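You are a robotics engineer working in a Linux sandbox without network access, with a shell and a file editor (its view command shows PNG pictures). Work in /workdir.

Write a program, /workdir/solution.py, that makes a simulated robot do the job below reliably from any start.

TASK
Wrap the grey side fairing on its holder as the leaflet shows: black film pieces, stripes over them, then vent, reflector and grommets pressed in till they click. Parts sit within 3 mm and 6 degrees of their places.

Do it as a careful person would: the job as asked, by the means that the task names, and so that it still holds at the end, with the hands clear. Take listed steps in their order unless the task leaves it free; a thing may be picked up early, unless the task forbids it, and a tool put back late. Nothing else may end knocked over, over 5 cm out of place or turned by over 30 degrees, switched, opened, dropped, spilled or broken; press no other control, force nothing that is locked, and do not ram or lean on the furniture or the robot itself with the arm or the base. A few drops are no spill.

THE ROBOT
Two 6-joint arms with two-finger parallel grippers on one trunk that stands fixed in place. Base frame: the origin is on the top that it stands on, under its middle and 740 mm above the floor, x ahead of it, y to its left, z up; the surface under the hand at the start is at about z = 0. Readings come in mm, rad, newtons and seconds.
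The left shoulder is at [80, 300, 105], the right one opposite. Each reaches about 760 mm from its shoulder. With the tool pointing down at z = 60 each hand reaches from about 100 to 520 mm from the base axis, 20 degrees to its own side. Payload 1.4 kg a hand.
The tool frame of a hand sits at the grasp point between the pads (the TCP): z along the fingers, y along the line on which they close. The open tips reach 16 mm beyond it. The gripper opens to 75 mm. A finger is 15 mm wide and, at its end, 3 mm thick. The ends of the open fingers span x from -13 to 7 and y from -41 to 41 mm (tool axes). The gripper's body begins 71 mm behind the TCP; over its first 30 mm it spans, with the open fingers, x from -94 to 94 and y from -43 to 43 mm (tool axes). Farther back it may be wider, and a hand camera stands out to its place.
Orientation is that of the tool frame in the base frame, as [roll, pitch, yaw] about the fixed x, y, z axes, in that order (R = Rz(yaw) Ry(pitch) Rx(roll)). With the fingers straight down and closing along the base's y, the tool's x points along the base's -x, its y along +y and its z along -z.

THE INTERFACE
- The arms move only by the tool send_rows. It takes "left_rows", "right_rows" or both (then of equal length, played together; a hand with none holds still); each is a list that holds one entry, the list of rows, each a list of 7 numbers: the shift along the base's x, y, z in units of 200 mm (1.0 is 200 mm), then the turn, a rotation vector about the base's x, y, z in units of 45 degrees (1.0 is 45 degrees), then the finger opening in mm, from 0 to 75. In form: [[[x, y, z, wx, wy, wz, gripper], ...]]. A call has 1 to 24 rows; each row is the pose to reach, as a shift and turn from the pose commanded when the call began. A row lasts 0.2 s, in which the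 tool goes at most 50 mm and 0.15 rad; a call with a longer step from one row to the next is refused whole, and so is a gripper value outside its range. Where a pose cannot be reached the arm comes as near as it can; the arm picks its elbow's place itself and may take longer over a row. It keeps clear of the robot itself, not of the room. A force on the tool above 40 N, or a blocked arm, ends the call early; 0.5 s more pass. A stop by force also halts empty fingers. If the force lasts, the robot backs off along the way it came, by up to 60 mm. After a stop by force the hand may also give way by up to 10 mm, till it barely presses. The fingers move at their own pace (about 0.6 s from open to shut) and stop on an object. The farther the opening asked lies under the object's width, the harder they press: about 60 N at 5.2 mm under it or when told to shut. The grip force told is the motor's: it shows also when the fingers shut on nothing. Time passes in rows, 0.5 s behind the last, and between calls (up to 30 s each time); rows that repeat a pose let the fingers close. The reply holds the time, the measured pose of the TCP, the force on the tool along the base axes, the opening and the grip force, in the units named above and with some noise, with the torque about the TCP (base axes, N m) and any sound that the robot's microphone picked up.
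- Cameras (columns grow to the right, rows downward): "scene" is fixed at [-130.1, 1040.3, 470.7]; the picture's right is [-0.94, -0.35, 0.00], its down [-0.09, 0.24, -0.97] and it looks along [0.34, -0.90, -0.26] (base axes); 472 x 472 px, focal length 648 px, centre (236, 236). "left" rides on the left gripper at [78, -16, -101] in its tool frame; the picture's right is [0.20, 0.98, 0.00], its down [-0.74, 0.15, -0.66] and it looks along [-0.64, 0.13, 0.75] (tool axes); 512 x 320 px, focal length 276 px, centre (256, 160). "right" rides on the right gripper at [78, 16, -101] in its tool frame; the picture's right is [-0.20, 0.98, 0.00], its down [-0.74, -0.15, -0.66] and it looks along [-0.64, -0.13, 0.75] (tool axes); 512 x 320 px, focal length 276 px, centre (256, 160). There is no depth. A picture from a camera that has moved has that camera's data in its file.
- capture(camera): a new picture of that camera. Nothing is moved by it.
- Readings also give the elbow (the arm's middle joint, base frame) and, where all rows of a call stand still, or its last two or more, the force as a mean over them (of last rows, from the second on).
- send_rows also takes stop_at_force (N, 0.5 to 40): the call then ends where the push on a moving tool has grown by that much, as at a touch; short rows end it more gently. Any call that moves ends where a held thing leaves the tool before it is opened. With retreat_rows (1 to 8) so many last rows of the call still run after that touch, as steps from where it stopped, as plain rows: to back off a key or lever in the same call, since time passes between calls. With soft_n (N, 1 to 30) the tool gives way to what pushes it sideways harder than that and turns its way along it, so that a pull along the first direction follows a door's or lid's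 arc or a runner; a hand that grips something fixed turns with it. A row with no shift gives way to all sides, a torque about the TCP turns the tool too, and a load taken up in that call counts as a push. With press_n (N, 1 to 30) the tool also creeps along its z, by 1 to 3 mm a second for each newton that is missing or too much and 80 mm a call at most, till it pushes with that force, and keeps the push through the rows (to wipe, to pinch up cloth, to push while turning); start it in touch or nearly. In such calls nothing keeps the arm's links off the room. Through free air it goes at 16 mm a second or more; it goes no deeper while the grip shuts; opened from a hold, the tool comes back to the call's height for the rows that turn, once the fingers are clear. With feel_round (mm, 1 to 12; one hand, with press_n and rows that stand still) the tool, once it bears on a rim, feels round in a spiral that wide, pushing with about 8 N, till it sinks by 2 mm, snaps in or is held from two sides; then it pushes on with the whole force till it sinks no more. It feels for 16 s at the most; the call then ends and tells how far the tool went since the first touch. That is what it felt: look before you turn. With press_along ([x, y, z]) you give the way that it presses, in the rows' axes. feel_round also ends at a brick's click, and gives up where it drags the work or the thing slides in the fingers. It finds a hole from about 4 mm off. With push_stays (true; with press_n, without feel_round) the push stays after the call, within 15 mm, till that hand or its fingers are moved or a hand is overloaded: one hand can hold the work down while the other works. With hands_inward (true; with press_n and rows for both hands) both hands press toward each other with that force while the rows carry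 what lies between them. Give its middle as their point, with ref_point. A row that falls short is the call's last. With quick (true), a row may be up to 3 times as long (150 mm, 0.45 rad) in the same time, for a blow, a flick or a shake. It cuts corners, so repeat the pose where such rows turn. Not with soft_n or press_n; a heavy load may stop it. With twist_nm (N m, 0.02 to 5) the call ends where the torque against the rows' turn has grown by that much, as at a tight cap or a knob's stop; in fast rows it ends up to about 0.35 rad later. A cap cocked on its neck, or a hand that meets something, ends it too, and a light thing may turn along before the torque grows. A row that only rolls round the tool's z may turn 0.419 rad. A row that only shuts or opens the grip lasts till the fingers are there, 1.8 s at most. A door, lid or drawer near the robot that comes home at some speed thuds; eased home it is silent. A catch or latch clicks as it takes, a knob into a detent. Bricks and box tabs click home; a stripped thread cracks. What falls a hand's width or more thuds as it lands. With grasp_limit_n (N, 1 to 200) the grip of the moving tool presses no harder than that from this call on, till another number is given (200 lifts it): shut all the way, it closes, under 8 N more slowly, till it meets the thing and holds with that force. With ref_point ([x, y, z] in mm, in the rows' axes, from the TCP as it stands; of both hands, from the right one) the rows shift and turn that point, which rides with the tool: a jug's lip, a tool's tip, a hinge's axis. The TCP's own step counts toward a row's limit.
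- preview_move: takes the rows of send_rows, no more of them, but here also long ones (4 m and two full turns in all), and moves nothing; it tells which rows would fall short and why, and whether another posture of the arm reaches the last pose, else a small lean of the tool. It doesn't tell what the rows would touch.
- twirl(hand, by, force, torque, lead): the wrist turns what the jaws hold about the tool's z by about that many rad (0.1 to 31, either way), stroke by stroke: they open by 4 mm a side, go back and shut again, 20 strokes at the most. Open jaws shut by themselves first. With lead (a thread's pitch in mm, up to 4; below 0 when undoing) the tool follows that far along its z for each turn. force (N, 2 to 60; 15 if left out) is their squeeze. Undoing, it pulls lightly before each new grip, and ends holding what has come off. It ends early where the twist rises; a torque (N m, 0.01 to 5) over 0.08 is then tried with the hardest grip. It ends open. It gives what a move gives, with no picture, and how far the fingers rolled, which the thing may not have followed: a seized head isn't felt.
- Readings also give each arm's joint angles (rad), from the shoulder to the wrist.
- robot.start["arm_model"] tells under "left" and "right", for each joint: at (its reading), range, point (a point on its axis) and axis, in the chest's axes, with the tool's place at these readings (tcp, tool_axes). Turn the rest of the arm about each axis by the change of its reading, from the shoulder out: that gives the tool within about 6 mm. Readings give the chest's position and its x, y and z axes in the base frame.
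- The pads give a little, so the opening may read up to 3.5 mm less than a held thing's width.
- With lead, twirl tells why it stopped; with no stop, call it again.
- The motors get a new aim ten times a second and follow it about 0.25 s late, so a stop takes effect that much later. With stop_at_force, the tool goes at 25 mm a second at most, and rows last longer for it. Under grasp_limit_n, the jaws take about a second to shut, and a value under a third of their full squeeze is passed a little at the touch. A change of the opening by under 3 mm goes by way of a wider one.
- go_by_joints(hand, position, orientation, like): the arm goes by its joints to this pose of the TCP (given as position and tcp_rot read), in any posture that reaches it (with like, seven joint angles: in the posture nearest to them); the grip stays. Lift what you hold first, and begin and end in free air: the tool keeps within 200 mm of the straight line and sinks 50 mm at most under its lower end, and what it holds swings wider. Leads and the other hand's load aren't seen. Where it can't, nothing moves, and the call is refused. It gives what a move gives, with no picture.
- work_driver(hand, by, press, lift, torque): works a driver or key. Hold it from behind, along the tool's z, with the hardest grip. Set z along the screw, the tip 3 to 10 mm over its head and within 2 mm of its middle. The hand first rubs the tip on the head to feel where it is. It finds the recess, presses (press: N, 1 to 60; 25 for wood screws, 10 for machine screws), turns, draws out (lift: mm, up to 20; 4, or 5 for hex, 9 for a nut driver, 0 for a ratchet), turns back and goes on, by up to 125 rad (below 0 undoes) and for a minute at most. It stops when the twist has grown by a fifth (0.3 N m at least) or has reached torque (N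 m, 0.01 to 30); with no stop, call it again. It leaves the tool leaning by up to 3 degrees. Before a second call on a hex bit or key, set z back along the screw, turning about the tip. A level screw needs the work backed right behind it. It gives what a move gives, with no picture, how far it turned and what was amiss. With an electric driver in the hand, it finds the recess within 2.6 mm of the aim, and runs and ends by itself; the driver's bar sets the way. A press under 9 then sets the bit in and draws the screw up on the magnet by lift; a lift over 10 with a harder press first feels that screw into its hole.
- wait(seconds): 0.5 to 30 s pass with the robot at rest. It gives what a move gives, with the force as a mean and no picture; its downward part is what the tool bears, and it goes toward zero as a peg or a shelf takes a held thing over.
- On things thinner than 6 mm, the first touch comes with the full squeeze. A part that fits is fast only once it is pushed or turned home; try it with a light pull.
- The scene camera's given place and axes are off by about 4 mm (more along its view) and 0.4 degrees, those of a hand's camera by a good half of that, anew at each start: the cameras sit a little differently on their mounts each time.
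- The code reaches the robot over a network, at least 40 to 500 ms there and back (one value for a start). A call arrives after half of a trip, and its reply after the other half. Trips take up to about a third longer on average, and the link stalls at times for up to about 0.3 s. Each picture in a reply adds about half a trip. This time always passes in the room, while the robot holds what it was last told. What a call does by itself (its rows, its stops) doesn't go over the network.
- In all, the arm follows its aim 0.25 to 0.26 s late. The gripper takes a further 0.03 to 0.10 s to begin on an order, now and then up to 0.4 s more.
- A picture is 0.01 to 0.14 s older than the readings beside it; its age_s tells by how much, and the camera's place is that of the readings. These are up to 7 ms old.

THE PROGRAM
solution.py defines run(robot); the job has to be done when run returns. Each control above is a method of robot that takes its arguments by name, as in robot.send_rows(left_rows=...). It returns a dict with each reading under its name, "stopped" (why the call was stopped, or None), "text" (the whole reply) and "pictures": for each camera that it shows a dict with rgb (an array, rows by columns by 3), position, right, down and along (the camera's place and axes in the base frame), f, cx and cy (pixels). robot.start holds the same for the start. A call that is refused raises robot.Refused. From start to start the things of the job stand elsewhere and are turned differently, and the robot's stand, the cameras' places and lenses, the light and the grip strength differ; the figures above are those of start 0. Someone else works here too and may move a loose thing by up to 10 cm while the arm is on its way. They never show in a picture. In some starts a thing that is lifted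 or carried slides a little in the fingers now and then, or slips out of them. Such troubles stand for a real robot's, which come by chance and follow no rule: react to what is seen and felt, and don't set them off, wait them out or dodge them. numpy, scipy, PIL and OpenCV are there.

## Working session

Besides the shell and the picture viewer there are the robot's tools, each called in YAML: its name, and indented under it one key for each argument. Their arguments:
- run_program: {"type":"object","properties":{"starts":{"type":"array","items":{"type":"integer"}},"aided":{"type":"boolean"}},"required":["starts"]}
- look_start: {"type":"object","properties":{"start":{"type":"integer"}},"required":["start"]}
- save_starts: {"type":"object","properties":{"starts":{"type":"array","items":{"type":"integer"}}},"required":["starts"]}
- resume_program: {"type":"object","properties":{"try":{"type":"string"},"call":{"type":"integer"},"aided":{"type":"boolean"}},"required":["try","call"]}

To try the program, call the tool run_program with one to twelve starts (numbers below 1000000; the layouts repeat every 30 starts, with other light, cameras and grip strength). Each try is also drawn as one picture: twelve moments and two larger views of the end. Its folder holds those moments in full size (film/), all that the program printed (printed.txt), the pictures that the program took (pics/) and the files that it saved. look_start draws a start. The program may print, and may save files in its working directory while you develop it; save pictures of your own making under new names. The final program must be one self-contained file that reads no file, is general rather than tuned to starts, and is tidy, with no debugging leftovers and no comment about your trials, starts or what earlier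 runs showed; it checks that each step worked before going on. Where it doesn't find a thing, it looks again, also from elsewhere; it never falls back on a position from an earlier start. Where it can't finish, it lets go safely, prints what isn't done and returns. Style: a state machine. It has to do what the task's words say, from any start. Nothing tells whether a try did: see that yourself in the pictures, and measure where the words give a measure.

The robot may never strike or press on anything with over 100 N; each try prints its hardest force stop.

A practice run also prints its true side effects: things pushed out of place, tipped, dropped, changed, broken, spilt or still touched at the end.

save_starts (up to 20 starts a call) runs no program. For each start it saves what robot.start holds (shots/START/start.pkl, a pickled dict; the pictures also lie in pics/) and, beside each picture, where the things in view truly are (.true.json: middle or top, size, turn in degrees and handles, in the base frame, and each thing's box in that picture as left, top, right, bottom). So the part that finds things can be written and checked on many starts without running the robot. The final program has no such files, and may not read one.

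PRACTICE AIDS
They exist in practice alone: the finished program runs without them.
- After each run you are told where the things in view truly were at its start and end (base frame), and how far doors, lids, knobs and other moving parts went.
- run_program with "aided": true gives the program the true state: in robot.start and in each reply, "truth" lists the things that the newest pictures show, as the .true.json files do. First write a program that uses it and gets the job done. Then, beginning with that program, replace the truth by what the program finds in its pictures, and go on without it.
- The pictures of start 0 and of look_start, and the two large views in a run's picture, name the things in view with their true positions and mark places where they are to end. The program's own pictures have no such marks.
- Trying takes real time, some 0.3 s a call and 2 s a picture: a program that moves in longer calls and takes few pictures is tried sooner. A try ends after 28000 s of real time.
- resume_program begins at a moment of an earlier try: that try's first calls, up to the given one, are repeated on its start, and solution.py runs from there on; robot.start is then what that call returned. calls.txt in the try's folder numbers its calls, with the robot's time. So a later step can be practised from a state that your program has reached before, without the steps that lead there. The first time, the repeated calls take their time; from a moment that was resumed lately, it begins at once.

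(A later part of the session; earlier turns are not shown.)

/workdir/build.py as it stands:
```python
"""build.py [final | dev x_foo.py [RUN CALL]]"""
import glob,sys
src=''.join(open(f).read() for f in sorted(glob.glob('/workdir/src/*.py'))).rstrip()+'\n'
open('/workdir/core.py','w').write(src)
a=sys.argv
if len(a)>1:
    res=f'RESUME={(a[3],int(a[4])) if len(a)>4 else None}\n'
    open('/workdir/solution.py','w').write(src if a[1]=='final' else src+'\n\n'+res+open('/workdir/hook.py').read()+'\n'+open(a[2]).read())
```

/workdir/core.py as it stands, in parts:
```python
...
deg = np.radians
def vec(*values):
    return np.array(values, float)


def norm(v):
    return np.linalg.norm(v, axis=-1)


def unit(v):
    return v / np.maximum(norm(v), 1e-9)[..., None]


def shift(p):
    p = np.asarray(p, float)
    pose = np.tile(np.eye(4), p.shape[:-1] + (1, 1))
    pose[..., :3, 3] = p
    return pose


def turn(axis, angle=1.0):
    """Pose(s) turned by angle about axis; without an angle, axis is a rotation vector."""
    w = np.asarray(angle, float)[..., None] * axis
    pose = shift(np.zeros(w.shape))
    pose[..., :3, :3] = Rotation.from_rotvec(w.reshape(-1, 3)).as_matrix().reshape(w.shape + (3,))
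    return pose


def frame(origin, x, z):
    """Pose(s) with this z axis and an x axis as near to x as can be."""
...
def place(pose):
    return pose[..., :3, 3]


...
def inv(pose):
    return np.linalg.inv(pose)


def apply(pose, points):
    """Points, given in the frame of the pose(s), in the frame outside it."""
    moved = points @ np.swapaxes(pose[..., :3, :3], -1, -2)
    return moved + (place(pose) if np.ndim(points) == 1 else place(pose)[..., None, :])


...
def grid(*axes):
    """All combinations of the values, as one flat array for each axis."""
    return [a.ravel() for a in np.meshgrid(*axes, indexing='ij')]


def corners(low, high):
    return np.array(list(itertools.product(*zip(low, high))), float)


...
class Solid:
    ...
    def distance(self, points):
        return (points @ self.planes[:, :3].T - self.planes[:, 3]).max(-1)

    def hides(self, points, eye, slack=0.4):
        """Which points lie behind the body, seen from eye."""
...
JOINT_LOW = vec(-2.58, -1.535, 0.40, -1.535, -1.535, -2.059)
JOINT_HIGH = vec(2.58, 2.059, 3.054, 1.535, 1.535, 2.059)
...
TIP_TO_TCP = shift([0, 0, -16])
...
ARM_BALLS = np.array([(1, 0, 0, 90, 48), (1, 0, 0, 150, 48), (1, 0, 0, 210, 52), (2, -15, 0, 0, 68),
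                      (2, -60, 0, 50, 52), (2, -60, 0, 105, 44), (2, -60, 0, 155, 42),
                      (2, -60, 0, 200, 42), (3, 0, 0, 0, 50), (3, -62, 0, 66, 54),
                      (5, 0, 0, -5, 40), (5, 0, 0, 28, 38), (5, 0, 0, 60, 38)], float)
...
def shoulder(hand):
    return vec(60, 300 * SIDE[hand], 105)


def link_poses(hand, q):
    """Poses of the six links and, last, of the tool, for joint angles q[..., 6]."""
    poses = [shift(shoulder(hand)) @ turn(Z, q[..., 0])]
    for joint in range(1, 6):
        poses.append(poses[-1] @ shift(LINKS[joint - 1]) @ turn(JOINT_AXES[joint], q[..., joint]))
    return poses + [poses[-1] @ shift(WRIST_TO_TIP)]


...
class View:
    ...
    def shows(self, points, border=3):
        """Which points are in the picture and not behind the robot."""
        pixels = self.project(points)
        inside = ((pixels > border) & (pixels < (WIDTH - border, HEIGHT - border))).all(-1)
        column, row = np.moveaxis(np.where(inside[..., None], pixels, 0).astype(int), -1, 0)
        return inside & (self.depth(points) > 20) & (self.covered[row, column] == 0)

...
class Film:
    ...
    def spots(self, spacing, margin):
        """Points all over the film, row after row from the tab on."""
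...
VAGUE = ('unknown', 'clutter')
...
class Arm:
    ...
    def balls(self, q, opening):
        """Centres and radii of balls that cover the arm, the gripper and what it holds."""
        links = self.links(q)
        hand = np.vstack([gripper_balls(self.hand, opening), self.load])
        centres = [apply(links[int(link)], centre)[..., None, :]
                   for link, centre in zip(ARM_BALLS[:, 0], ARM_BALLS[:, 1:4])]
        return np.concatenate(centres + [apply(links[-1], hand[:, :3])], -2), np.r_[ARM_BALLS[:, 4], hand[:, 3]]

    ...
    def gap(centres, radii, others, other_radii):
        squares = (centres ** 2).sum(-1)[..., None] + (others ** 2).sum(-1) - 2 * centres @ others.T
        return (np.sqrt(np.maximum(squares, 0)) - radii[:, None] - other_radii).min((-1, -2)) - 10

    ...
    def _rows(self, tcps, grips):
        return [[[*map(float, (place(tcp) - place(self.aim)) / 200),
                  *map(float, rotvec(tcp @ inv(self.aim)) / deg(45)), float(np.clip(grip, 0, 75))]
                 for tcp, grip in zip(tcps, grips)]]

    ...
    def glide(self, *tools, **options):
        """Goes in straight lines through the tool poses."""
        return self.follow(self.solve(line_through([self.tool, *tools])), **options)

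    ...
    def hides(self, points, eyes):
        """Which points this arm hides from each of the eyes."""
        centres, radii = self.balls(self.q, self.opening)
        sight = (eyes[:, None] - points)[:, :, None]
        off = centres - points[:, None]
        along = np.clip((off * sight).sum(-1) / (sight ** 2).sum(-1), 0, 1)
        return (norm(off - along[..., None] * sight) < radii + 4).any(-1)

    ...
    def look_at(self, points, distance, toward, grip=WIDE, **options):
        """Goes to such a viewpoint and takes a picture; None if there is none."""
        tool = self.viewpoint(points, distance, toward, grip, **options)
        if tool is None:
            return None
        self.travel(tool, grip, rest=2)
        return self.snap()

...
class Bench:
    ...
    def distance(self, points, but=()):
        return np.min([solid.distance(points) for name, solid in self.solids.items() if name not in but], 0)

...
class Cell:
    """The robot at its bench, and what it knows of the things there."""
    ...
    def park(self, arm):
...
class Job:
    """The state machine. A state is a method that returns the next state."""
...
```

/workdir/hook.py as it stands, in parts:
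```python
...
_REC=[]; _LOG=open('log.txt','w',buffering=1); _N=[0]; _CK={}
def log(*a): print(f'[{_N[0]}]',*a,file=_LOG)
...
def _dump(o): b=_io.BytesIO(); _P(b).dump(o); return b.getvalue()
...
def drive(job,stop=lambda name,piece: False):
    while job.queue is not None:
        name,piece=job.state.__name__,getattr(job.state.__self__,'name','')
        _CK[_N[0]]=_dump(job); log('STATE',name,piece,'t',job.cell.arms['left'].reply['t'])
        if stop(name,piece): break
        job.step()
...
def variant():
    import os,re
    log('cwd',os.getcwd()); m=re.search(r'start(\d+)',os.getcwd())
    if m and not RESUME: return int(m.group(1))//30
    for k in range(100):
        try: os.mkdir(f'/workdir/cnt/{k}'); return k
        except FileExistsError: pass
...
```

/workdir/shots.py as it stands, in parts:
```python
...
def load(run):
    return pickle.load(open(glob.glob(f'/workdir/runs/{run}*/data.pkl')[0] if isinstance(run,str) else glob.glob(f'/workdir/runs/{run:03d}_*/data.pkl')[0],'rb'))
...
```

View /workdir/v/m.png

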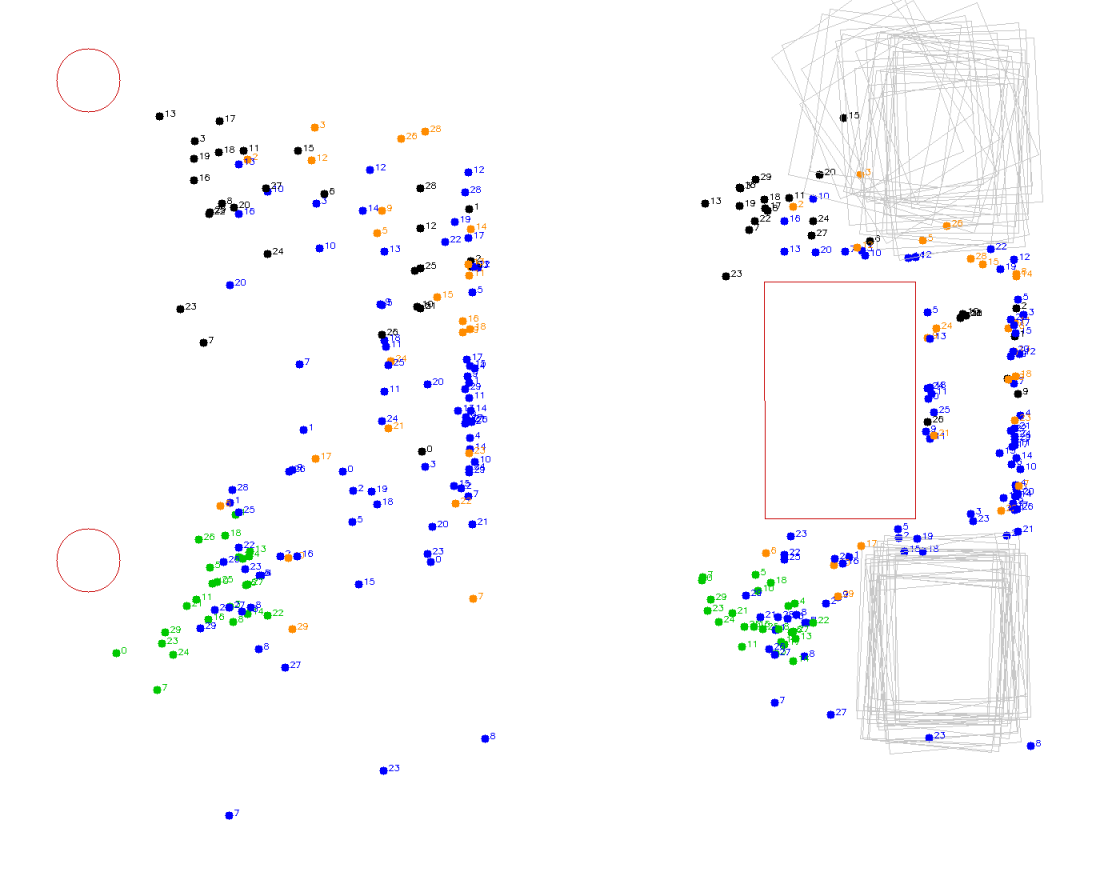

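```bash
cd /workdir; cat > x_look.py <<'E'
def prev_map(robot):
    c=Cell(robot); a=c.arms['right']; c.bench.solids={'bench':c.bench.solids['bench']}
    for arm in c.arms.values():
        up = shift(75 * Z) @ arm.tool; outward = unit(np.cross(Z, place(up) - shoulder(arm.hand)))
        arm.glide(frame(place(up), up[:3, 0], apply(turn(outward, deg(-20)), -Z)))
    c.park(c.arms['left']); c.park(a)
    rng=np.random.default_rng(0); out=[]
    def own(q):
        centres,radii=a.balls(q,0); wrist=slice(len(ARM_BALLS)-4,None)
        trunk=np.concatenate([centres[:,:3],np.tile(shoulder(a.hand)-25*Z,(len(q),1,1))],1)
        return np.c_[(norm(centres[:,wrist,None]-trunk[:,None]).min(-1)-radii[wrist]-55).min(-1),(centres[...,2]-radii).min(-1),a.gap(centres,radii,*a.other.balls(a.other.q,75))]
    Q=rng.uniform(JOINT_LOW+.03,JOINT_HIGH-.03,(40000,6)); Q[:,0]=rng.uniform(-1.2,1.6,len(Q))
    T=link_poses('right',Q)[-1]; Q=Q[(T[:,2,3]<300)&(T[:,2,2]<0.1)&(T[:,0,3]>80)&(T[:,2,3]>10)]
    o,z,g=np.vstack([own(Q[i:i+100]) for i in range(0,len(Q),100)]).T
    for name,sel,n in (('own',(o>-25)&(o<50)&(z>5)&(g>80),260),('other',(o>60)&(z>5)&(g>-30)&(g<40),200)):
      log(name,sel.sum())
      for q in Q[sel][:n]:
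        path=a.q+np.linspace(0,1,13)[1:,None]*(q-a.q)
        tcps=link_poses('right',path)[-1]@TIP_TO_TCP
        try: r=robot.preview_move(right_rows=a._rows(tcps,[0]*12))['text']
        except Exception as e: r='ERR '+str(e)
        out.append((name,path,a.other.q,r))
    _pk.dump(out,open('prev.pkl','wb'))

@dev
def run(robot):
    if variant()==1: return prev_map(robot)
    job=Job(robot); drive(job,lambda n,p:n=='next_piece'); c=job.cell
    views=[]
    def keep(tag,arm,view):
        views.append((tag,_N[0],arm.hand,view.camera,view.covered,arm.wood,view.tool,_REC[-1][2].get('truth')))
    x,y=grid(np.arange(130,600,20),np.arange(-660,420,20)); spots=np.c_[x,y,0*x+12]
    unseen=spots[(c.bench.distance(spots,VAGUE)>5)&(apply(inv(c.fairing),spots)[:,1]<245)]
    for k in range(14):
        if not len(unseen): break
        near=norm(unseen[:,None]-unseen)<110
        best=np.argmax(near.sum(1)/(norm(unseen-place(c.fairing))+150)); centre=unseen[best]; patch=unseen[near[best]]
        arm=c.arms['left' if centre[1]>-40 else 'right']
        try:
            c.park(arm.other); view=arm.look_at(patch+5*Z,290,vec(0.3*(centre[0]-250)/250,0,-1))
        except Trouble as e: log('trouble',e); view=None
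        seen=norm(unseen-centre)<30
        if view is not None:
            keep('search',arm,view)
            ray=unseen-view.eye
            seen|=view.shows(unseen,12)&~c.bench.hides(unseen,view.eye,VAGUE)&(norm(ray)<420)&(unit(ray)[:,2]<-0.6)
        unseen=unseen[~seen]; log('search',k,arm.hand,centre,view is not None,'left',len(unseen),'t',arm.reply['t'])
    parts={}
    for v in views:
        for t in v[-1] or []:
            if any(w in t['name'] for w in ('grommet','vent','reflector')): parts[(t['name'],tuple(t['centre']))]=t
    log('parts',list(parts))
    for (name,p),t in sorted(parts.items(),key=lambda kv:kv[0][1][1]):
        p=vec(*p); arm=c.arms['left' if p[1]>-40 else 'right']
        out=unit((p-shoulder(arm.hand))*(1,1,0))
        for az in (-55,55):
            try:
                c.park(arm.other); view=arm.look_at(p+corners((-14,-14,0),(14,14,10)),150,0.75*apply(turn(Z,deg(az)),out)-Z)
            except Trouble as e: log('trouble',e); view=None
            log('close',name,p,view is not None)
            if view is not None: keep((name,tuple(p)),arm,view)
    _CK[_N[0]]=_dump(job); log('END t',arm.reply['t'])
    _pk.dump((views,c.fairing,c.blocks,arm.focal),open('views.pkl','wb'))
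E
python3 build.py dev x_look.py
```

```text
(no output)
```

run_program:
  starts: [33,1,2,3,7,8,16,21,23,24,26,29]
  aided: true

```text
start 33: the program ran to its end; ended at 120 s after 418 calls; force stops 0; side effects: none; picture: runs/031_start33/film.png
truly, at the start (base frame, mm): long black film piece middle [434.0, -257.0, 70.0], turned 180.0 degrees; teal vinyl stripe middle [402.0, -413.0, 70.0], turned 180.0 degrees; tapered black film piece middle [429.0, 196.0, 70.0], turned 0.0 degrees; red vinyl stripe middle [391.0, 354.0, 70.0], turned 0.0 degrees; pointed black film piece middle [390.0, 277.0, 70.0], turned 0.0 degrees; short black film piece middle [380.0, -337.0, 70.0], turned 180.0 degrees; black vent grille middle [193.0, 224.0, 10.0], turned 10.0 degrees; orange reflector middle [343.0, 241.0, 10.0], turned 175.0 degrees; rubber grommet middle [345.0, 146.0, 9.0], turned 39.0 degrees; rubber grommet middle [547.0, 66.0, 9.0], turned -1.0 degrees; rubber grommet middle [481.0, -183.0, 16.0], turned -51.0 degrees; liner block middle [459.0, 270.0, 35.0], turned -90.0 degrees; liner block middle [459.0, -330.0, 35.0], turned -90.0 degrees; orange felt squeegee middle [237.0, -358.0, 5.0], turned -59.0 degrees; stepped side panel middle [394.0, -520.0, 64.0], turned -90.0 degrees; grey side fairing middle [318.0, -41.0, 27.0], turned -90.0 degrees
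truly, at the end (base frame, mm): long black film piece middle [434.0, -257.0, 70.0], turned 180.0 degrees; teal vinyl stripe middle [402.0, -413.0, 70.0], turned 180.0 degrees; tapered black film piece middle [429.0, 196.0, 70.0], turned 0.0 degrees; red vinyl stripe middle [391.0, 354.0, 70.0], turned 0.0 degrees; pointed black film piece middle [390.0, 277.0, 70.0], turned 0.0 degrees; short black film piece middle [380.0, -337.0, 70.0], turned 180.0 degrees; black vent grille middle [193.0, 224.0, 10.0], turned 10.0 degrees; orange reflector middle [343.0, 241.0, 10.0], turned 175.0 degrees; rubber grommet middle [345.0, 146.0, 9.0], turned 39.0 degrees; rubber grommet middle [547.0, 66.0, 9.0], turned -1.0 degrees; rubber grommet middle [481.0, -183.0, 16.0], turned -51.0 degrees; orange felt squeegee middle [237.0, -358.0, 5.0], turned -59.0 degrees; stepped side panel middle [394.0, -520.0, 64.0], turned -90.0 degrees; liner block middle [459.0, -330.0, 35.0], turned -90.0 degrees; liner block middle [459.0, 270.0, 35.0], turned -90.0 degrees; stepped side panel middle [394.0, -565.0, 64.0], turned -90.0 degrees

start 1: the program ran to its end; ended at 253 s after 112 calls; force stops 0; side effects: none; picture: runs/031_start1/film.png
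truly, at the start (base frame, mm): long black film piece middle [424.0, -187.0, 70.0], turned -177.0 degrees; teal vinyl stripe middle [401.0, -346.0, 70.0], turned -177.0 degrees; tapered black film piece middle [387.0, 330.0, 70.0], turned -18.0 degrees; red vinyl stripe middle [400.0, 491.0, 70.0], turned -18.0 degrees; pointed black film piece middle [380.0, 416.0, 70.0], turned -18.0 degrees; short black film piece middle [375.0, -270.0, 70.0], turned -177.0 degrees; black vent grille middle [536.0, 139.0, 10.0], turned 104.0 degrees; rubber grommet middle [329.0, -137.0, 9.0], turned -169.0 degrees; rubber grommet middle [237.0, -228.0, 13.0], turned 106.0 degrees; rubber grommet middle [536.0, -78.0, 9.0], turned -60.0 degrees; liner block middle [453.0, -259.0, 35.0], turned -87.0 degrees; liner block middle [439.0, 390.0, 35.0], turned -108.0 degrees; stepped side panel middle [394.0, -420.0, 64.0], turned -90.0 degrees; stepped side panel middle [394.0, -465.0, 64.0], turned -90.0 degrees; orange felt squeegee middle [244.0, -243.0, 5.0], turned -82.0 degrees; slotted rack middle [385.0, -465.0, 9.0], turned -90.0 degrees
truly, at the end (base frame, mm): long black film piece middle [424.0, -187.0, 70.0], turned -177.0 degrees; teal vinyl stripe middle [401.0, -346.0, 70.0], turned -177.0 degrees; tapered black film piece middle [387.0, 330.0, 70.0], turned -18.0 degrees; pointed black film piece middle [380.0, 416.0, 70.0], turned -18.0 degrees; short black film piece middle [375.0, -270.0, 70.0], turned -177.0 degrees; black vent grille middle [536.0, 139.0, 10.0], turned 104.0 degrees; rubber grommet middle [329.0, -137.0, 9.0], turned -169.0 degrees; rubber grommet middle [237.0, -228.0, 13.0], turned 106.0 degrees; fittings board middle [475.0, 70.0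, 8.0], turned -90.0 degrees; side fairing leaflet middle [669.0, 70.0, 133.0], turned -90.0 degrees; stepped side panel middle [394.0, -420.0, 64.0], turned -90.0 degrees; stepped side panel middle [394.0, -465.0, 64.0], turned -90.0 degrees; grey side fairing middle [318.0, 59.0, 27.0], turned -90.0 degrees; teal header sign middle [385.0, -510.0, 40.0], turned 0.0 degrees; slotted rack middle [385.0, -465.0, 9.0], turned -90.0 degrees; liner block middle [453.0, -259.0, 35.0], turned -87.0 degrees

start 2: the program ran to its end; ended at 279 s after 115 calls; force stops 0; side effects: none; picture: runs/031_start2/film.png
truly, at the start (base frame, mm): long black film piece middle [422.0, -303.0, 70.0], turned -175.0 degrees; teal vinyl stripe middle [404.0, -462.0, 70.0], turned -175.0 degrees; tapered black film piece middle [398.0, 190.0, 70.0], turned -6.0 degrees; red vinyl stripe middle [376.0, 351.0, 70.0], turned -6.0 degrees; pointed black film piece middle [369.0, 273.0, 70.0], turned -6.0 degrees; short black film piece middle [375.0, -387.0, 70.0], turned -175.0 degrees; black vent grille middle [538.0, 74.0, 10.0], turned -102.0 degrees; orange reflector middle [259.0, 201.0, 10.0], turned 34.0 degrees; rubber grommet middle [526.0, -210.0, 9.0], turned -131.0 degrees; rubber grommet middle [391.0, -213.0, 9.0], turned 34.0 degrees; rubber grommet middle [300.0, -295.0, 9.0], turned -106.0 degrees; liner block middle [435.0, 260.0, 35.0], turned -96.0 degrees; liner block middle [454.0, -374.0, 35.0], turned -85.0 degrees; orange felt squeegee middle [253.0, -298.0, 5.0], turned -106.0 degrees; stepped side panel middle [394.0, -520.0, 64.0], turned -90.0 degrees; grey side fairing middle [318.0, -41.0, 27.0], turned -90.0 degrees
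truly, at the end (base frame, mm): long black film piece middle [422.0, -303.0, 70.0], turned -175.0 degrees; teal vinyl stripe middle [404.0, -462.0, 70.0], turned -175.0 degrees; tapered black film piece middle [398.0, 190.0, 70.0], turned -6.0 degrees; red vinyl stripe middle [376.0, 351.0, 70.0], turned -6.0 degrees; pointed black film piece middle [369.0, 273.0, 70.0], turned -6.0 degrees; short black film piece middle [375.0, -387.0, 70.0], turned -175.0 degrees; black vent grille middle [538.0, 74.0, 10.0], turned -102.0 degrees; orange reflector middle [259.0, 201.0, 10.0], turned 34.0 degrees; rubber grommet middle [526.0, -210.0, 9.0], turned -131.0 degrees; rubber grommet middle [391.0, -213.0, 9.0], turned 34.0 degrees; rubber grommet middle [300.0, -295.0, 9.0], turned -106.0 degrees; liner block middle [435.0, 260.0, 35.0], turned -96.0 degrees; liner block middle [454.0, -374.0, 35.0], turned -85.0 degrees; stepped side panel middle [394.0, -520.0, 64.0], turned -90.0 degrees; orange felt squeegee middle [253.0, -298.0, 5.0], turned -106.0 degrees; grey side fairing middle [318.0, -41.0, 27.0], turned -90.0 degrees

start 3: the program ran to its end; ended at 307 s after 116 calls; force stops 0; side effects: none; picture: runs/031_start3/film.png
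truly, at the start (base frame, mm): long black film piece middle [434.0, -257.0, 70.0], turned 180.0 degrees; teal vinyl stripe middle [402.0, -413.0, 70.0], turned 180.0 degrees; tapered black film piece middle [429.0, 196.0, 70.0], turned 0.0 degrees; red vinyl stripe middle [391.0, 354.0, 70.0], turned 0.0 degrees; pointed black film piece middle [390.0, 277.0, 70.0], turned 0.0 degrees; short black film piece middle [380.0, -337.0, 70.0], turned 180.0 degrees; black vent grille middle [193.0, 224.0, 10.0], turned 10.0 degrees; orange reflector middle [343.0, 241.0, 10.0], turned 175.0 degrees; rubber grommet middle [345.0, 146.0, 9.0], turned 39.0 degrees; rubber grommet middle [547.0, 66.0, 9.0], turned -1.0 degrees; rubber grommet middle [481.0, -183.0, 16.0], turned -51.0 degrees; liner block middle [459.0, 270.0, 35.0], turned -90.0 degrees; liner block middle [459.0, -330.0, 35.0], turned -90.0 degrees; orange felt squeegee middle [237.0, -358.0, 5.0], turned -59.0 degrees; stepped side panel middle [394.0, -520.0, 64.0], turned -90.0 degrees; grey side fairing middle [318.0, -41.0, 27.0], turned -90.0 degrees
truly, at the end (base frame, mm): long black film piece middle [434.0, -257.0, 70.0], turned 180.0 degrees; teal vinyl stripe middle [402.0, -413.0, 70.0], turned 180.0 degrees; tapered black film piece middle [429.0, 196.0, 70.0], turned 0.0 degrees; red vinyl stripe middle [391.0, 354.0, 70.0], turned 0.0 degrees; pointed black film piece middle [390.0, 277.0, 70.0], turned 0.0 degrees; short black film piece middle [380.0, -337.0, 70.0], turned 180.0 degrees; black vent grille middle [193.0, 224.0, 10.0], turned 10.0 degrees; orange reflector middle [343.0, 241.0, 10.0], turned 175.0 degrees; rubber grommet middle [345.0, 146.0, 9.0], turned 39.0 degrees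; rubber grommet middle [547.0, 66.0, 9.0], turned -1.0 degrees; rubber grommet middle [481.0, -183.0, 16.0], turned -51.0 degrees; liner block middle [459.0, 270.0, 35.0], turned -90.0 degrees; liner block middle [459.0, -330.0, 35.0], turned -90.0 degrees; orange felt squeegee middle [237.0, -358.0, 5.0], turned -59.0 degrees; stepped side panel middle [394.0, -520.0, 64.0], turned -90.0 degrees; stepped side panel middle [394.0, -565.0, 64.0], turned -90.0 degrees

start 7: the program ran to its end; ended at 230 s after 108 calls; force stops 0; side effects: none; picture: runs/031_start7/film.png
truly, at the start (base frame, mm): long black film piece middle [424.0, -469.0, 70.0], turned -178.0 degrees; teal vinyl stripe middle [399.0, -628.0, 70.0], turned -178.0 degrees; tapered black film piece middle [409.0, 34.0, 70.0], turned -8.0 degrees; red vinyl stripe middle [395.0, 196.0, 70.0], turned -8.0 degrees; pointed black film piece middle [385.0, 118.0, 70.0], turned -8.0 degrees; short black film piece middle [374.0, -552.0, 70.0], turned -178.0 degrees; black vent grille middle [204.0, -28.0, 10.0], turned -113.0 degrees; orange reflector middle [541.0, -348.0, 10.0], turned 128.0 degrees; rubber grommet middle [324.0, -55.0, 9.0], turned -87.0 degrees; rubber grommet middle [236.0, -619.0, 9.0], turned -32.0 degrees; rubber grommet middle [535.0, -220.0, 9.0], turned 40.0 degrees; orange felt squeegee middle [146.0, -462.0, 5.0], turned -124.0 degrees; liner block middle [450.0, 102.0, 35.0], turned -98.0 degrees; cross screwdriver middle [300.0, 478.0, 15.0], turned 0.0 degrees; liner block middle [452.0, -542.0, 35.0], turned -88.0 degrees; stepped side panel middle [394.0, -720.0, 64.0], turned -90.0 degrees
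truly, at the end (base frame, mm): long black film piece middle [424.0, -469.0, 70.0], turned -178.0 degrees; teal vinyl stripe middle [399.0, -628.0, 70.0], turned -178.0 degrees; tapered black film piece middle [409.0, 34.0, 70.0], turned -8.0 degrees; red vinyl stripe middle [395.0, 196.0, 70.0], turned -8.0 degrees; pointed black film piece middle [385.0, 118.0, 70.0], turned -8.0 degrees; short black film piece middle [374.0, -552.0, 70.0], turned -178.0 degrees; black vent grille middle [204.0, -28.0, 10.0], turned -113.0 degrees; orange reflector middle [541.0, -348.0, 10.0], turned 128.0 degrees; rubber grommet middle [324.0, -55.0, 9.0], turned -87.0 degrees; rubber grommet middle [535.0, -220.0, 9.0], turned 40.0 degrees; grey side fairing middle [318.0, -241.0, 27.0], turned -90.0 degrees; liner block middle [450.0, 102.0, 35.0], turned -98.0 degrees; liner block middle [452.0, -542.0, 35.0], turned -88.0 degrees; orange felt squeegee middle [146.0, -462.0, 5.0], turned -124.0 degrees; fittings board middle [475.0, -230.0, 8.0], turned -90.0 degrees; stepped side panel middle [394.0, -720.0, 64.0], turned -90.0 degrees

start 8: the program ran to its end; ended at 254 s after 110 calls; force stops 0; side effects: none; picture: runs/031_start8/film.png
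truly, at the start (base frame, mm): long black film piece middle [435.0, -303.0, 70.0], turned 174.0 degrees; teal vinyl stripe middle [386.0, -456.0, 70.0], turned 174.0 degrees; tapered black film piece middle [458.0, 176.0, 70.0], turned 3.0 degrees; red vinyl stripe middle [412.0, 335.0, 70.0], turned 3.0 degrees; pointed black film piece middle [414.0, 258.0, 70.0], turned 3.0 degrees; short black film piece middle [375.0, -378.0, 70.0], turned 174.0 degrees; black vent grille middle [227.0, 146.0, 10.0], turned 43.0 degrees; orange reflector middle [538.0, 67.0, 10.0], turned 32.0 degrees; rubber grommet middle [263.0, -359.0, 18.0], turned 33.0 degrees; rubber grommet middle [273.0, -411.0, 13.0], turned -47.0 degrees; rubber grommet middle [556.0, -523.0, 9.0], turned 159.0 degrees; liner block middle [484.0, 255.0, 35.0], turned -87.0 degrees; orange felt squeegee middle [241.0, -377.0, 5.0], turned -98.0 degrees; stepped side panel middle [394.0, -570.0, 64.0], turned -90.0 degrees; slotted rack middle [385.0, -615.0, 9.0], turned -90.0 degrees; stepped side panel middle [394.0, -615.0, 64.0], turned -90.0 degrees
truly, at the end (base frame, mm): long black film piece middle [435.0, -303.0, 70.0], turned 174.0 degrees; teal vinyl stripe middle [386.0, -456.0, 70.0], turned 174.0 degrees; tapered black film piece middle [458.0, 176.0, 70.0], turned 3.0 degrees; red vinyl stripe middle [412.0, 335.0, 70.0], turned 3.0 degrees; pointed black film piece middle [414.0, 258.0, 70.0], turned 3.0 degrees; short black film piece middle [375.0, -378.0, 70.0], turned 174.0 degrees; black vent grille middle [227.0, 146.0, 10.0], turned 43.0 degrees; orange reflector middle [538.0, 67.0, 10.0], turned 32.0 degrees; rubber grommet middle [263.0, -359.0, 18.0], turned 33.0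 degrees; rubber grommet middle [273.0, -411.0, 13.0], turned -47.0 degrees; rubber grommet middle [556.0, -523.0, 9.0], turned 159.0 degrees; liner block middle [451.0, -378.0, 35.0], turned -96.0 degrees; orange felt squeegee middle [241.0, -377.0, 5.0], turned -98.0 degrees; grey side fairing middle [318.0, -91.0, 27.0], turned -90.0 degrees; liner block middle [484.0, 255.0, 35.0], turned -87.0 degrees; stepped side panel middle [394.0, -570.0, 64.0], turned -90.0 degrees

start 16: the program ran to its end; ended at 296 s after 115 calls; force stops 0; side effects: none; picture: runs/031_start16/film.png
truly, at the start (base frame, mm): long black film piece middle [436.0, -291.0, 70.0], turned -177.0 degrees; teal vinyl stripe middle [412.0, -450.0, 70.0], turned -177.0 degrees; tapered black film piece middle [415.0, 125.0, 70.0], turned 3.0 degrees; red vinyl stripe middle [368.0, 284.0, 70.0], turned 3.0 degrees; pointed black film piece middle [371.0, 207.0, 70.0], turned 3.0 degrees; short black film piece middle [386.0, -374.0, 70.0], turned -177.0 degrees; black vent grille middle [192.0, 175.0, 10.0], turned 84.0 degrees; orange reflector middle [528.0, -1.0, 10.0], turned 109.0 degrees; rubber grommet middle [248.0, 133.0, 9.0], turned -140.0 degrees; rubber grommet middle [252.0, -364.0, 10.0], turned 91.0 degrees; rubber grommet middle [321.0, -295.0, 9.0], turned -136.0 degrees; liner block middle [441.0, 204.0, 35.0], turned -87.0 degrees; liner block middle [465.0, -363.0, 35.0], turned -87.0 degrees; orange felt squeegee middle [210.0, -374.0, 5.0], turned -87.0 degrees; grey side fairing middle [318.0, -91.0, 27.0], turned -90.0 degrees; fittings board middle [475.0, -80.0, 8.0], turned -90.0 degrees
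truly, at the end (base frame, mm): long black film piece middle [436.0, -291.0, 70.0], turned -177.0 degrees; teal vinyl stripe middle [412.0, -450.0, 70.0], turned -177.0 degrees; tapered black film piece middle [415.0, 125.0, 70.0], turned 3.0 degrees; red vinyl stripe middle [368.0, 284.0, 70.0], turned 3.0 degrees; pointed black film piece middle [371.0, 207.0, 70.0], turned 3.0 degrees; short black film piece middle [386.0, -374.0, 70.0], turned -177.0 degrees; black vent grille middle [192.0, 175.0, 10.0], turned 84.0 degrees; orange reflector middle [528.0, -1.0, 10.0], turned 109.0 degrees; rubber grommet middle [248.0, 133.0, 9.0], turned -140.0 degrees; rubber grommet middle [252.0, -364.0, 10.0], turned 91.0 degrees; rubber grommet middle [321.0, -295.0, 9.0], turned -136.0 degrees; liner block middle [465.0, -363.0, 35.0], turned -87.0 degrees; liner block middle [441.0, 204.0, 35.0], turned -87.0 degrees; orange felt squeegee middle [210.0, -374.0, 5.0], turned -87.0 degrees; stepped side panel middle [394.0, -570.0, 64.0], turned -90.0 degrees; grey side fairing middle [318.0, -91.0, 27.0], turned -90.0 degrees

start 21: the program ran to its end; ended at 264 s after 105 calls; force stops 0; side effects: none; picture: runs/031_start21/film.png
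truly, at the start (base frame, mm): long black film piece middle [426.0, -327.0, 70.0], turned -177.0 degrees; teal vinyl stripe middle [401.0, -485.0, 70.0], turned -177.0 degrees; tapered black film piece middle [406.0, 197.0, 70.0], turned 32.0 degrees; red vinyl stripe middle [292.0, 314.0, 70.0], turned 32.0 degrees; pointed black film piece middle [333.0, 252.0, 70.0], turned 32.0 degrees; short black film piece middle [376.0, -410.0, 70.0], turned -177.0 degrees; black vent grille middle [475.0, 15.0, 19.0], turned -90.0 degrees; orange reflector middle [435.0, -135.0, 10.0], turned 35.0 degrees; rubber grommet middle [540.0, -255.0, 9.0], turned 16.0 degrees; rubber grommet middle [218.0, -362.0, 18.0], turned -104.0 degrees; rubber grommet middle [536.0, -126.0, 9.0], turned -61.0 degrees; liner block middle [394.0, 279.0, 35.0], turned -58.0 degrees; orange felt squeegee middle [183.0, -357.0, 5.0], turned -52.0 degrees; stepped side panel middle [394.0, -570.0, 64.0], turned -90.0 degrees; slotted rack middle [385.0, -615.0, 9.0], turned -90.0 degrees; stepped side panel middle [394.0, -615.0, 64.0], turned -90.0 degrees
truly, at the end (base frame, mm): long black film piece middle [426.0, -327.0, 70.0], turned -177.0 degrees; teal vinyl stripe middle [401.0, -485.0, 70.0], turned -177.0 degrees; tapered black film piece middle [406.0, 197.0, 70.0], turned 32.0 degrees; red vinyl stripe middle [292.0, 314.0, 70.0], turned 32.0 degrees; short black film piece middle [376.0, -410.0, 70.0], turned -177.0 degrees; black vent grille middle [475.0, 15.0, 19.0], turned -90.0 degrees; orange reflector middle [435.0, -135.0, 10.0], turned 35.0 degrees; rubber grommet middle [540.0, -255.0, 9.0], turned 16.0 degrees; rubber grommet middle [218.0, -362.0, 18.0], turned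 -104.0 degrees; rubber grommet middle [536.0, -126.0, 9.0], turned -61.0 degrees; fittings board middle [475.0, -80.0, 8.0], turned -90.0 degrees; side fairing leaflet middle [669.0, -80.0, 133.0], turned -90.0 degrees; grey side fairing middle [318.0, -91.0, 27.0], turned -90.0 degrees; liner block middle [454.0, -399.0, 35.0], turned -87.0 degrees; liner block middle [394.0, 279.0, 35.0], turned -58.0 degrees; stepped side panel middle [394.0, -570.0, 64.0], turned -90.0 degrees

start 23: the program ran to its end; ended at 227 s after 105 calls; force stops 0; side effects: none; picture: runs/031_start23/film.png
truly, at the start (base frame, mm): long black film piece middle [434.0, -357.0, 70.0], turned 180.0 degrees; teal vinyl stripe middle [402.0, -514.0, 70.0], turned -180.0 degrees; tapered black film piece middle [329.0, 133.0, 70.0], turned -14.0 degrees; red vinyl stripe middle [332.0, 295.0, 70.0], turned -14.0 degrees; pointed black film piece middle [316.0, 218.0, 70.0], turned -14.0 degrees; short black film piece middle [380.0, -438.0, 70.0], turned -180.0 degrees; black vent grille middle [175.0, 14.0, 10.0], turned 165.0 degrees; orange reflector middle [536.0, -166.0, 10.0], turned 109.0 degrees; rubber grommet middle [256.0, -311.0, 9.0], turned 175.0 degrees; rubber grommet middle [484.0, -292.0, 9.0], turned 30.0 degrees; rubber grommet middle [429.0, -563.0, 9.0], turned -79.0 degrees; liner block middle [377.0, 197.0, 35.0], turned -104.0 degrees; orange felt squeegee middle [152.0, -404.0, 5.0], turned -109.0 degrees; stepped side panel middle [394.0, -620.0, 64.0], turned -90.0 degrees; slotted rack middle [385.0, -665.0, 9.0], turned -90.0 degrees; stepped side panel middle [394.0, -665.0, 64.0], turned -90.0 degrees
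truly, at the end (base frame, mm): long black film piece middle [434.0, -357.0, 70.0], turned 180.0 degrees; teal vinyl stripe middle [402.0, -514.0, 70.0], turned -180.0 degrees; tapered black film piece middle [329.0, 133.0, 70.0], turned -14.0 degrees; short black film piece middle [380.0, -438.0, 70.0], turned -180.0 degrees; black vent grille middle [175.0, 14.0, 10.0], turned 165.0 degrees; orange reflector middle [536.0, -166.0, 10.0], turned 109.0 degrees; rubber grommet middle [256.0, -311.0, 9.0], turned 175.0 degrees; rubber grommet middle [484.0, -292.0, 9.0], turned 30.0 degrees; rubber grommet middle [429.0, -563.0, 9.0], turned -79.0 degrees; grey side fairing middle [318.0, -141.0, 27.0], turned -90.0 degrees; liner block middle [459.0, -430.0, 35.0], turned -90.0 degrees; liner block middle [377.0, 197.0, 35.0], turned -104.0 degrees; orange felt squeegee middle [152.0, -404.0, 5.0], turned -109.0 degrees; stepped side panel middle [394.0, -620.0, 64.0], turned -90.0 degrees; fittings board middle [475.0, -130.0, 8.0], turned -90.0 degrees; stepped side panel middle [394.0, -665.0, 64.0], turned -90.0 degrees

start 24: the program ran to its end; ended at 257 s after 110 calls; force stops 0; side effects: none; picture: runs/031_start24/film.png
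truly, at the start (base frame, mm): long black film piece middle [414.0, -374.0, 70.0], turned -177.0 degrees; teal vinyl stripe middle [390.0, -533.0, 70.0], turned -177.0 degrees; tapered black film piece middle [427.0, 114.0, 70.0], turned -5.0 degrees; red vinyl stripe middle [403.0, 274.0, 70.0], turned -5.0 degrees; pointed black film piece middle [397.0, 197.0, 70.0], turned -5.0 degrees; short black film piece middle [365.0, -458.0, 70.0], turned -177.0 degrees; black vent grille middle [284.0, 83.0, 10.0], turned -147.0 degrees; orange reflector middle [438.0, -51.0, 9.0], turned 132.0 degrees; rubber grommet middle [427.0, -126.0, 9.0], turned 167.0 degrees; rubber grommet middle [536.0, -186.0, 9.0], turned 43.0 degrees; liner block middle [464.0, 185.0, 35.0], turned -95.0 degrees; liner block middle [443.0, -447.0, 35.0], turned -87.0 degrees; grey side fairing middle [318.0, -141.0, 27.0], turned -90.0 degrees; fittings board middle [475.0, -130.0, 8.0], turned -90.0 degrees; orange felt squeegee middle [166.0, -418.0, 5.0], turned -108.0 degrees; side fairing leaflet middle [669.0, -130.0, 133.0], turned -90.0 degrees
truly, at the end (base frame, mm): long black film piece middle [414.0, -374.0, 70.0], turned -177.0 degrees; teal vinyl stripe middle [390.0, -533.0, 70.0], turned -177.0 degrees; tapered black film piece middle [427.0, 114.0, 70.0], turned -5.0 degrees; red vinyl stripe middle [403.0, 274.0, 70.0], turned -5.0 degrees; pointed black film piece middle [397.0, 197.0, 70.0], turned -5.0 degrees; short black film piece middle [365.0, -458.0, 70.0], turned -177.0 degrees; black vent grille middle [284.0, 83.0, 10.0], turned -147.0 degrees; orange reflector middle [438.0, -51.0, 9.0], turned 132.0 degrees; rubber grommet middle [427.0, -126.0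, 9.0], turned 167.0 degrees; rubber grommet middle [536.0, -186.0, 9.0], turned 43.0 degrees; rubber grommet middle [419.0, 42.0, 9.0], turned -46.0 degrees; liner block middle [464.0, 185.0, 35.0], turned -95.0 degrees; grey side fairing middle [318.0, -141.0, 27.0], turned -90.0 degrees; liner block middle [443.0, -447.0, 35.0], turned -87.0 degrees; fittings board middle [475.0, -130.0, 8.0], turned -90.0 degrees; orange felt squeegee middle [166.0, -418.0, 5.0], turned -108.0 degrees

start 26: the program ran to its end; ended at 305 s after 111 calls; force stops 0; side effects: none; picture: runs/031_start26/film.png
truly, at the start (base frame, mm): long black film piece middle [413.0, -241.0, 70.0], turned 177.0 degrees; teal vinyl stripe middle [372.0, -396.0, 70.0], turned 177.0 degrees; tapered black film piece middle [357.0, 302.0, 70.0], turned 21.0 degrees; red vinyl stripe middle [265.0, 439.0, 70.0], turned 21.0 degrees; pointed black film piece middle [293.0, 370.0, 70.0], turned 21.0 degrees; short black film piece middle [356.0, -319.0, 70.0], turned 177.0 degrees; black vent grille middle [427.0, -18.0, 11.0], turned -90.0 degrees; orange reflector middle [451.0, 227.0, 10.0], turned 77.0 degrees; rubber grommet middle [539.0, -127.0, 9.0], turned -23.0 degrees; rubber grommet middle [311.0, -189.0, 9.0], turned 166.0 degrees; rubber grommet middle [229.0, -302.0, 18.0], turned -47.0 degrees; liner block middle [434.0, -315.0, 35.0], turned -93.0 degrees; liner block middle [359.0, 386.0, 35.0], turned -69.0 degrees; stepped side panel middle [394.0, -470.0, 64.0], turned -90.0 degrees; stepped side panel middle [394.0, -515.0, 64.0], turned -90.0 degrees; orange felt squeegee middle [198.0, -274.0, 5.0], turned -73.0 degrees
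truly, at the end (base frame, mm): long black film piece middle [413.0, -241.0, 70.0], turned 177.0 degrees; teal vinyl stripe middle [372.0, -396.0, 70.0], turned 177.0 degrees; tapered black film piece middle [357.0, 302.0, 70.0], turned 21.0 degrees; red vinyl stripe middle [265.0, 439.0, 70.0], turned 21.0 degrees; pointed black film piece middle [293.0, 370.0, 70.0], turned 21.0 degrees; short black film piece middle [356.0, -319.0, 70.0], turned 177.0 degrees; black vent grille middle [427.0, -18.0, 11.0], turned -90.0 degrees; orange reflector middle [451.0, 227.0, 10.0], turned 77.0 degrees; rubber grommet middle [539.0, -127.0, 9.0], turned -23.0 degrees; rubber grommet middle [311.0, -189.0, 9.0], turned 166.0 degrees; rubber grommet middle [229.0, -302.0, 18.0], turned -47.0 degrees; liner block middle [359.0, 386.0, 35.0], turned -69.0 degrees; stepped side panel middle [394.0, -470.0, 64.0], turned -90.0 degrees; side fairing leaflet middle [658.0, 135.0, 133.0], turned -88.0 degrees; fittings board middle [475.0, 20.0, 8.0], turned -90.0 degrees; liner block middle [434.0, -315.0, 35.0], turned -93.0 degrees

start 29: the program ran to its end; ended at 214 s after 103 calls; force stops 0; side effects: none; picture: runs/031_start29/film.png
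truly, at the start (base frame, mm): long black film piece middle [411.0, -358.0, 70.0], turned -169.0 degrees; teal vinyl stripe middle [410.0, -518.0, 70.0], turned -169.0 degrees; tapered black film piece middle [438.0, 98.0, 70.0], turned 6.0 degrees; red vinyl stripe middle [384.0, 255.0, 70.0], turned 6.0 degrees; pointed black film piece middle [391.0, 179.0, 70.0], turned 6.0 degrees; short black film piece middle [374.0, -446.0, 70.0], turned -169.0 degrees; black vent grille middle [212.0, 135.0, 10.0], turned 22.0 degrees; orange reflector middle [315.0, -386.0, 10.0], turned 59.0 degrees; rubber grommet middle [536.0, -190.0, 9.0], turned 109.0 degrees; rubber grommet middle [200.0, -385.0, 9.0], turned 105.0 degrees; rubber grommet middle [531.0, -86.0, 9.0], turned 64.0 degrees; liner block middle [461.0, 178.0, 35.0], turned -84.0 degrees; orange felt squeegee middle [156.0, -390.0, 5.0], turned -82.0 degrees; stepped side panel middle [394.0, -620.0, 64.0], turned -90.0 degrees; liner block middle [450.0, -425.0, 35.0], turned -79.0 degrees; slotted rack middle [385.0, -665.0, 9.0], turned -90.0 degrees
truly, at the end (base frame, mm): long black film piece middle [411.0, -358.0, 70.0], turned -169.0 degrees; teal vinyl stripe middle [410.0, -518.0, 70.0], turned -169.0 degrees; tapered black film piece middle [438.0, 98.0, 70.0], turned 6.0 degrees; red vinyl stripe middle [384.0, 255.0, 70.0], turned 6.0 degrees; pointed black film piece middle [391.0, 179.0, 70.0], turned 6.0 degrees; short black film piece middle [374.0, -446.0, 70.0], turned -169.0 degrees; black vent grille middle [212.0, 135.0, 10.0], turned 22.0 degrees; orange reflector middle [233.0, -336.0, 9.0], turned 59.0 degrees; rubber grommet middle [536.0, -190.0, 9.0], turned 109.0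 degrees; rubber grommet middle [200.0, -385.0, 9.0], turned 105.0 degrees; rubber grommet middle [531.0, -86.0, 9.0], turned 64.0 degrees; liner block middle [450.0, -425.0, 35.0], turned -79.0 degrees; liner block middle [461.0, 178.0, 35.0], turned -84.0 degrees; orange felt squeegee middle [156.0, -390.0, 5.0], turned -82.0 degrees; grey side fairing middle [318.0, -141.0, 27.0], turned -90.0 degrees; stepped side panel middle [394.0, -620.0, 64.0], turned -90.0 degrees
```

```bash
cd /workdir; cat > t_prev.py <<'E'
from scene import *
import re,collections
out=pickle.load(open('runs/031_start33/prev.pkl','rb'))
print(len(out)); print(collections.Counter(re.sub(r'[-\d.]+','#',o[3])[:150] for o in out).most_common(8))
print(next(o[3] for o in out if 'body' in o[3]))
E
python3 t_prev.py; grep -v " fit " runs/031_start1/log.txt | tail -32 | cut -c1-200; grep -c trouble runs/031*/log.txt | tr '\n' ' '
```

```text
414
[('every row is in reach', 291), ("right hand would fall short: row # (row #: the arm would meet the robot's body; short by # mm and # rad; no clear posture reaches the last pose from h", 30), ('right hand would fall short: row # (row #: the arm would meet the other arm; short by # mm and # rad; no clear posture reaches the last pose from here', 22), ("right hand would fall short: row #, #, # (row #: the arm would meet the robot's body; short by # mm and # rad; no clear posture reaches the last pose ", 21), ("right hand would fall short: row #, # (row #: the arm would meet the robot's body; short by # mm and # rad; no clear posture reaches the last pose fro", 19), ("right hand would fall short: row #, #, #, #, # (row #: the arm would meet the robot's body; short by # mm and # rad; no clear posture reaches the last", 6), ("right hand would fall short: row #,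 #, #, # (row #: the arm would meet the robot's body; short by # mm and # rad; no clear posture reaches the last po", 3), ("right hand would fall short: row #, #, #, #, #, # (row #: the arm would meet the robot's body; short by # mm and # rad; no clear posture reaches the l", 3)]
right hand would fall short: row 9, 10, 11, 12 (row 9: the arm would meet the robot's body; short by 11.0 mm and 0.14 rad; no clear posture reaches the last pose from here; it does with the tool turned by [0.035, 0.279, -0.436] rad about the base axes)
[0] cwd /workdir/runs/031_start1
[0] STATE survey  t 0.0
[53] STATE next_piece  t 107.7
[56] search 0 right [ 250 -180   12] True left 629 t 113.4
[59] search 1 left [470  60  12] True left 529 t 122.2
[61] search 2 left [230 260  12] True left 409 t 125.3
[63] search 3 left [210  40  12] True left 363 t 128.9
[66] search 4 right [450 -80  12] True left 315 t 136.5
[68] search 5 right [ 230 -560   12] True left 217 t 141.1
[70] search 6 right [ 450 -600   12] True left 139 t 143.7
[74] search 7 left [450 260  12] True left 103 t 154.5
[77] search 8 right [ 370 -340   12] True left 72 t 163.3
[79] search 9 right [ 170 -180   12] True left 52 t 169.9
[83] search 10 left [290 320  12] True left 39 t 178.9
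[86] search 11 right [ 550 -360   12] True left 23 t 189.5
[88] search 12 right [ 550 -160   12] True left 19 t 191.9
[90] search 13 right [ 210 -660   12] True left 11 t 196.2
[90] parts [('black vent grille', (536.0, 139.0, 10.0)), ('orange reflector', (250.0, -118.0, 10.0)), ('rubber grommet', (329.0, -137.0, 9.0)), ('rubber grommet', (237.0, -228.0, 13.0)), ('rubber grom
[93] close rubber grommet [ 237. -228.   13.] True
[95] close rubber grommet [ 237. -228.   13.] True
[97] close rubber grommet [ 329. -137.    9.] True
[99] close rubber grommet [ 329. -137.    9.] True
[101] close orange reflector [ 250. -118.   10.] True
[103] close orange reflector [ 250. -118.   10.] True
[105] close rubber grommet [536. -78.   9.] True
[107] close rubber grommet [536. -78.   9.] True
[110] close black vent grille [536. 139.  10.] True
[112] close black vent grille [536. 139.  10.] True
[112] END t 253.2
[112] cpu 26.358420604
runs/031_start1/log.txt:0 runs/031_start16/log.txt:0 runs/031_start2/log.txt:0 runs/031_start21/log.txt:0 runs/031_start23/log.txt:1 runs/031_start24/log.txt:0 runs/031_start26/log.txt:1 runs/031_start29/log.txt:1 runs/031_start3/log.txt:0 runs/031_start33/log.txt:0 runs/031_start7/log.txt:0 runs/031_start8/log.txt:0 
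```

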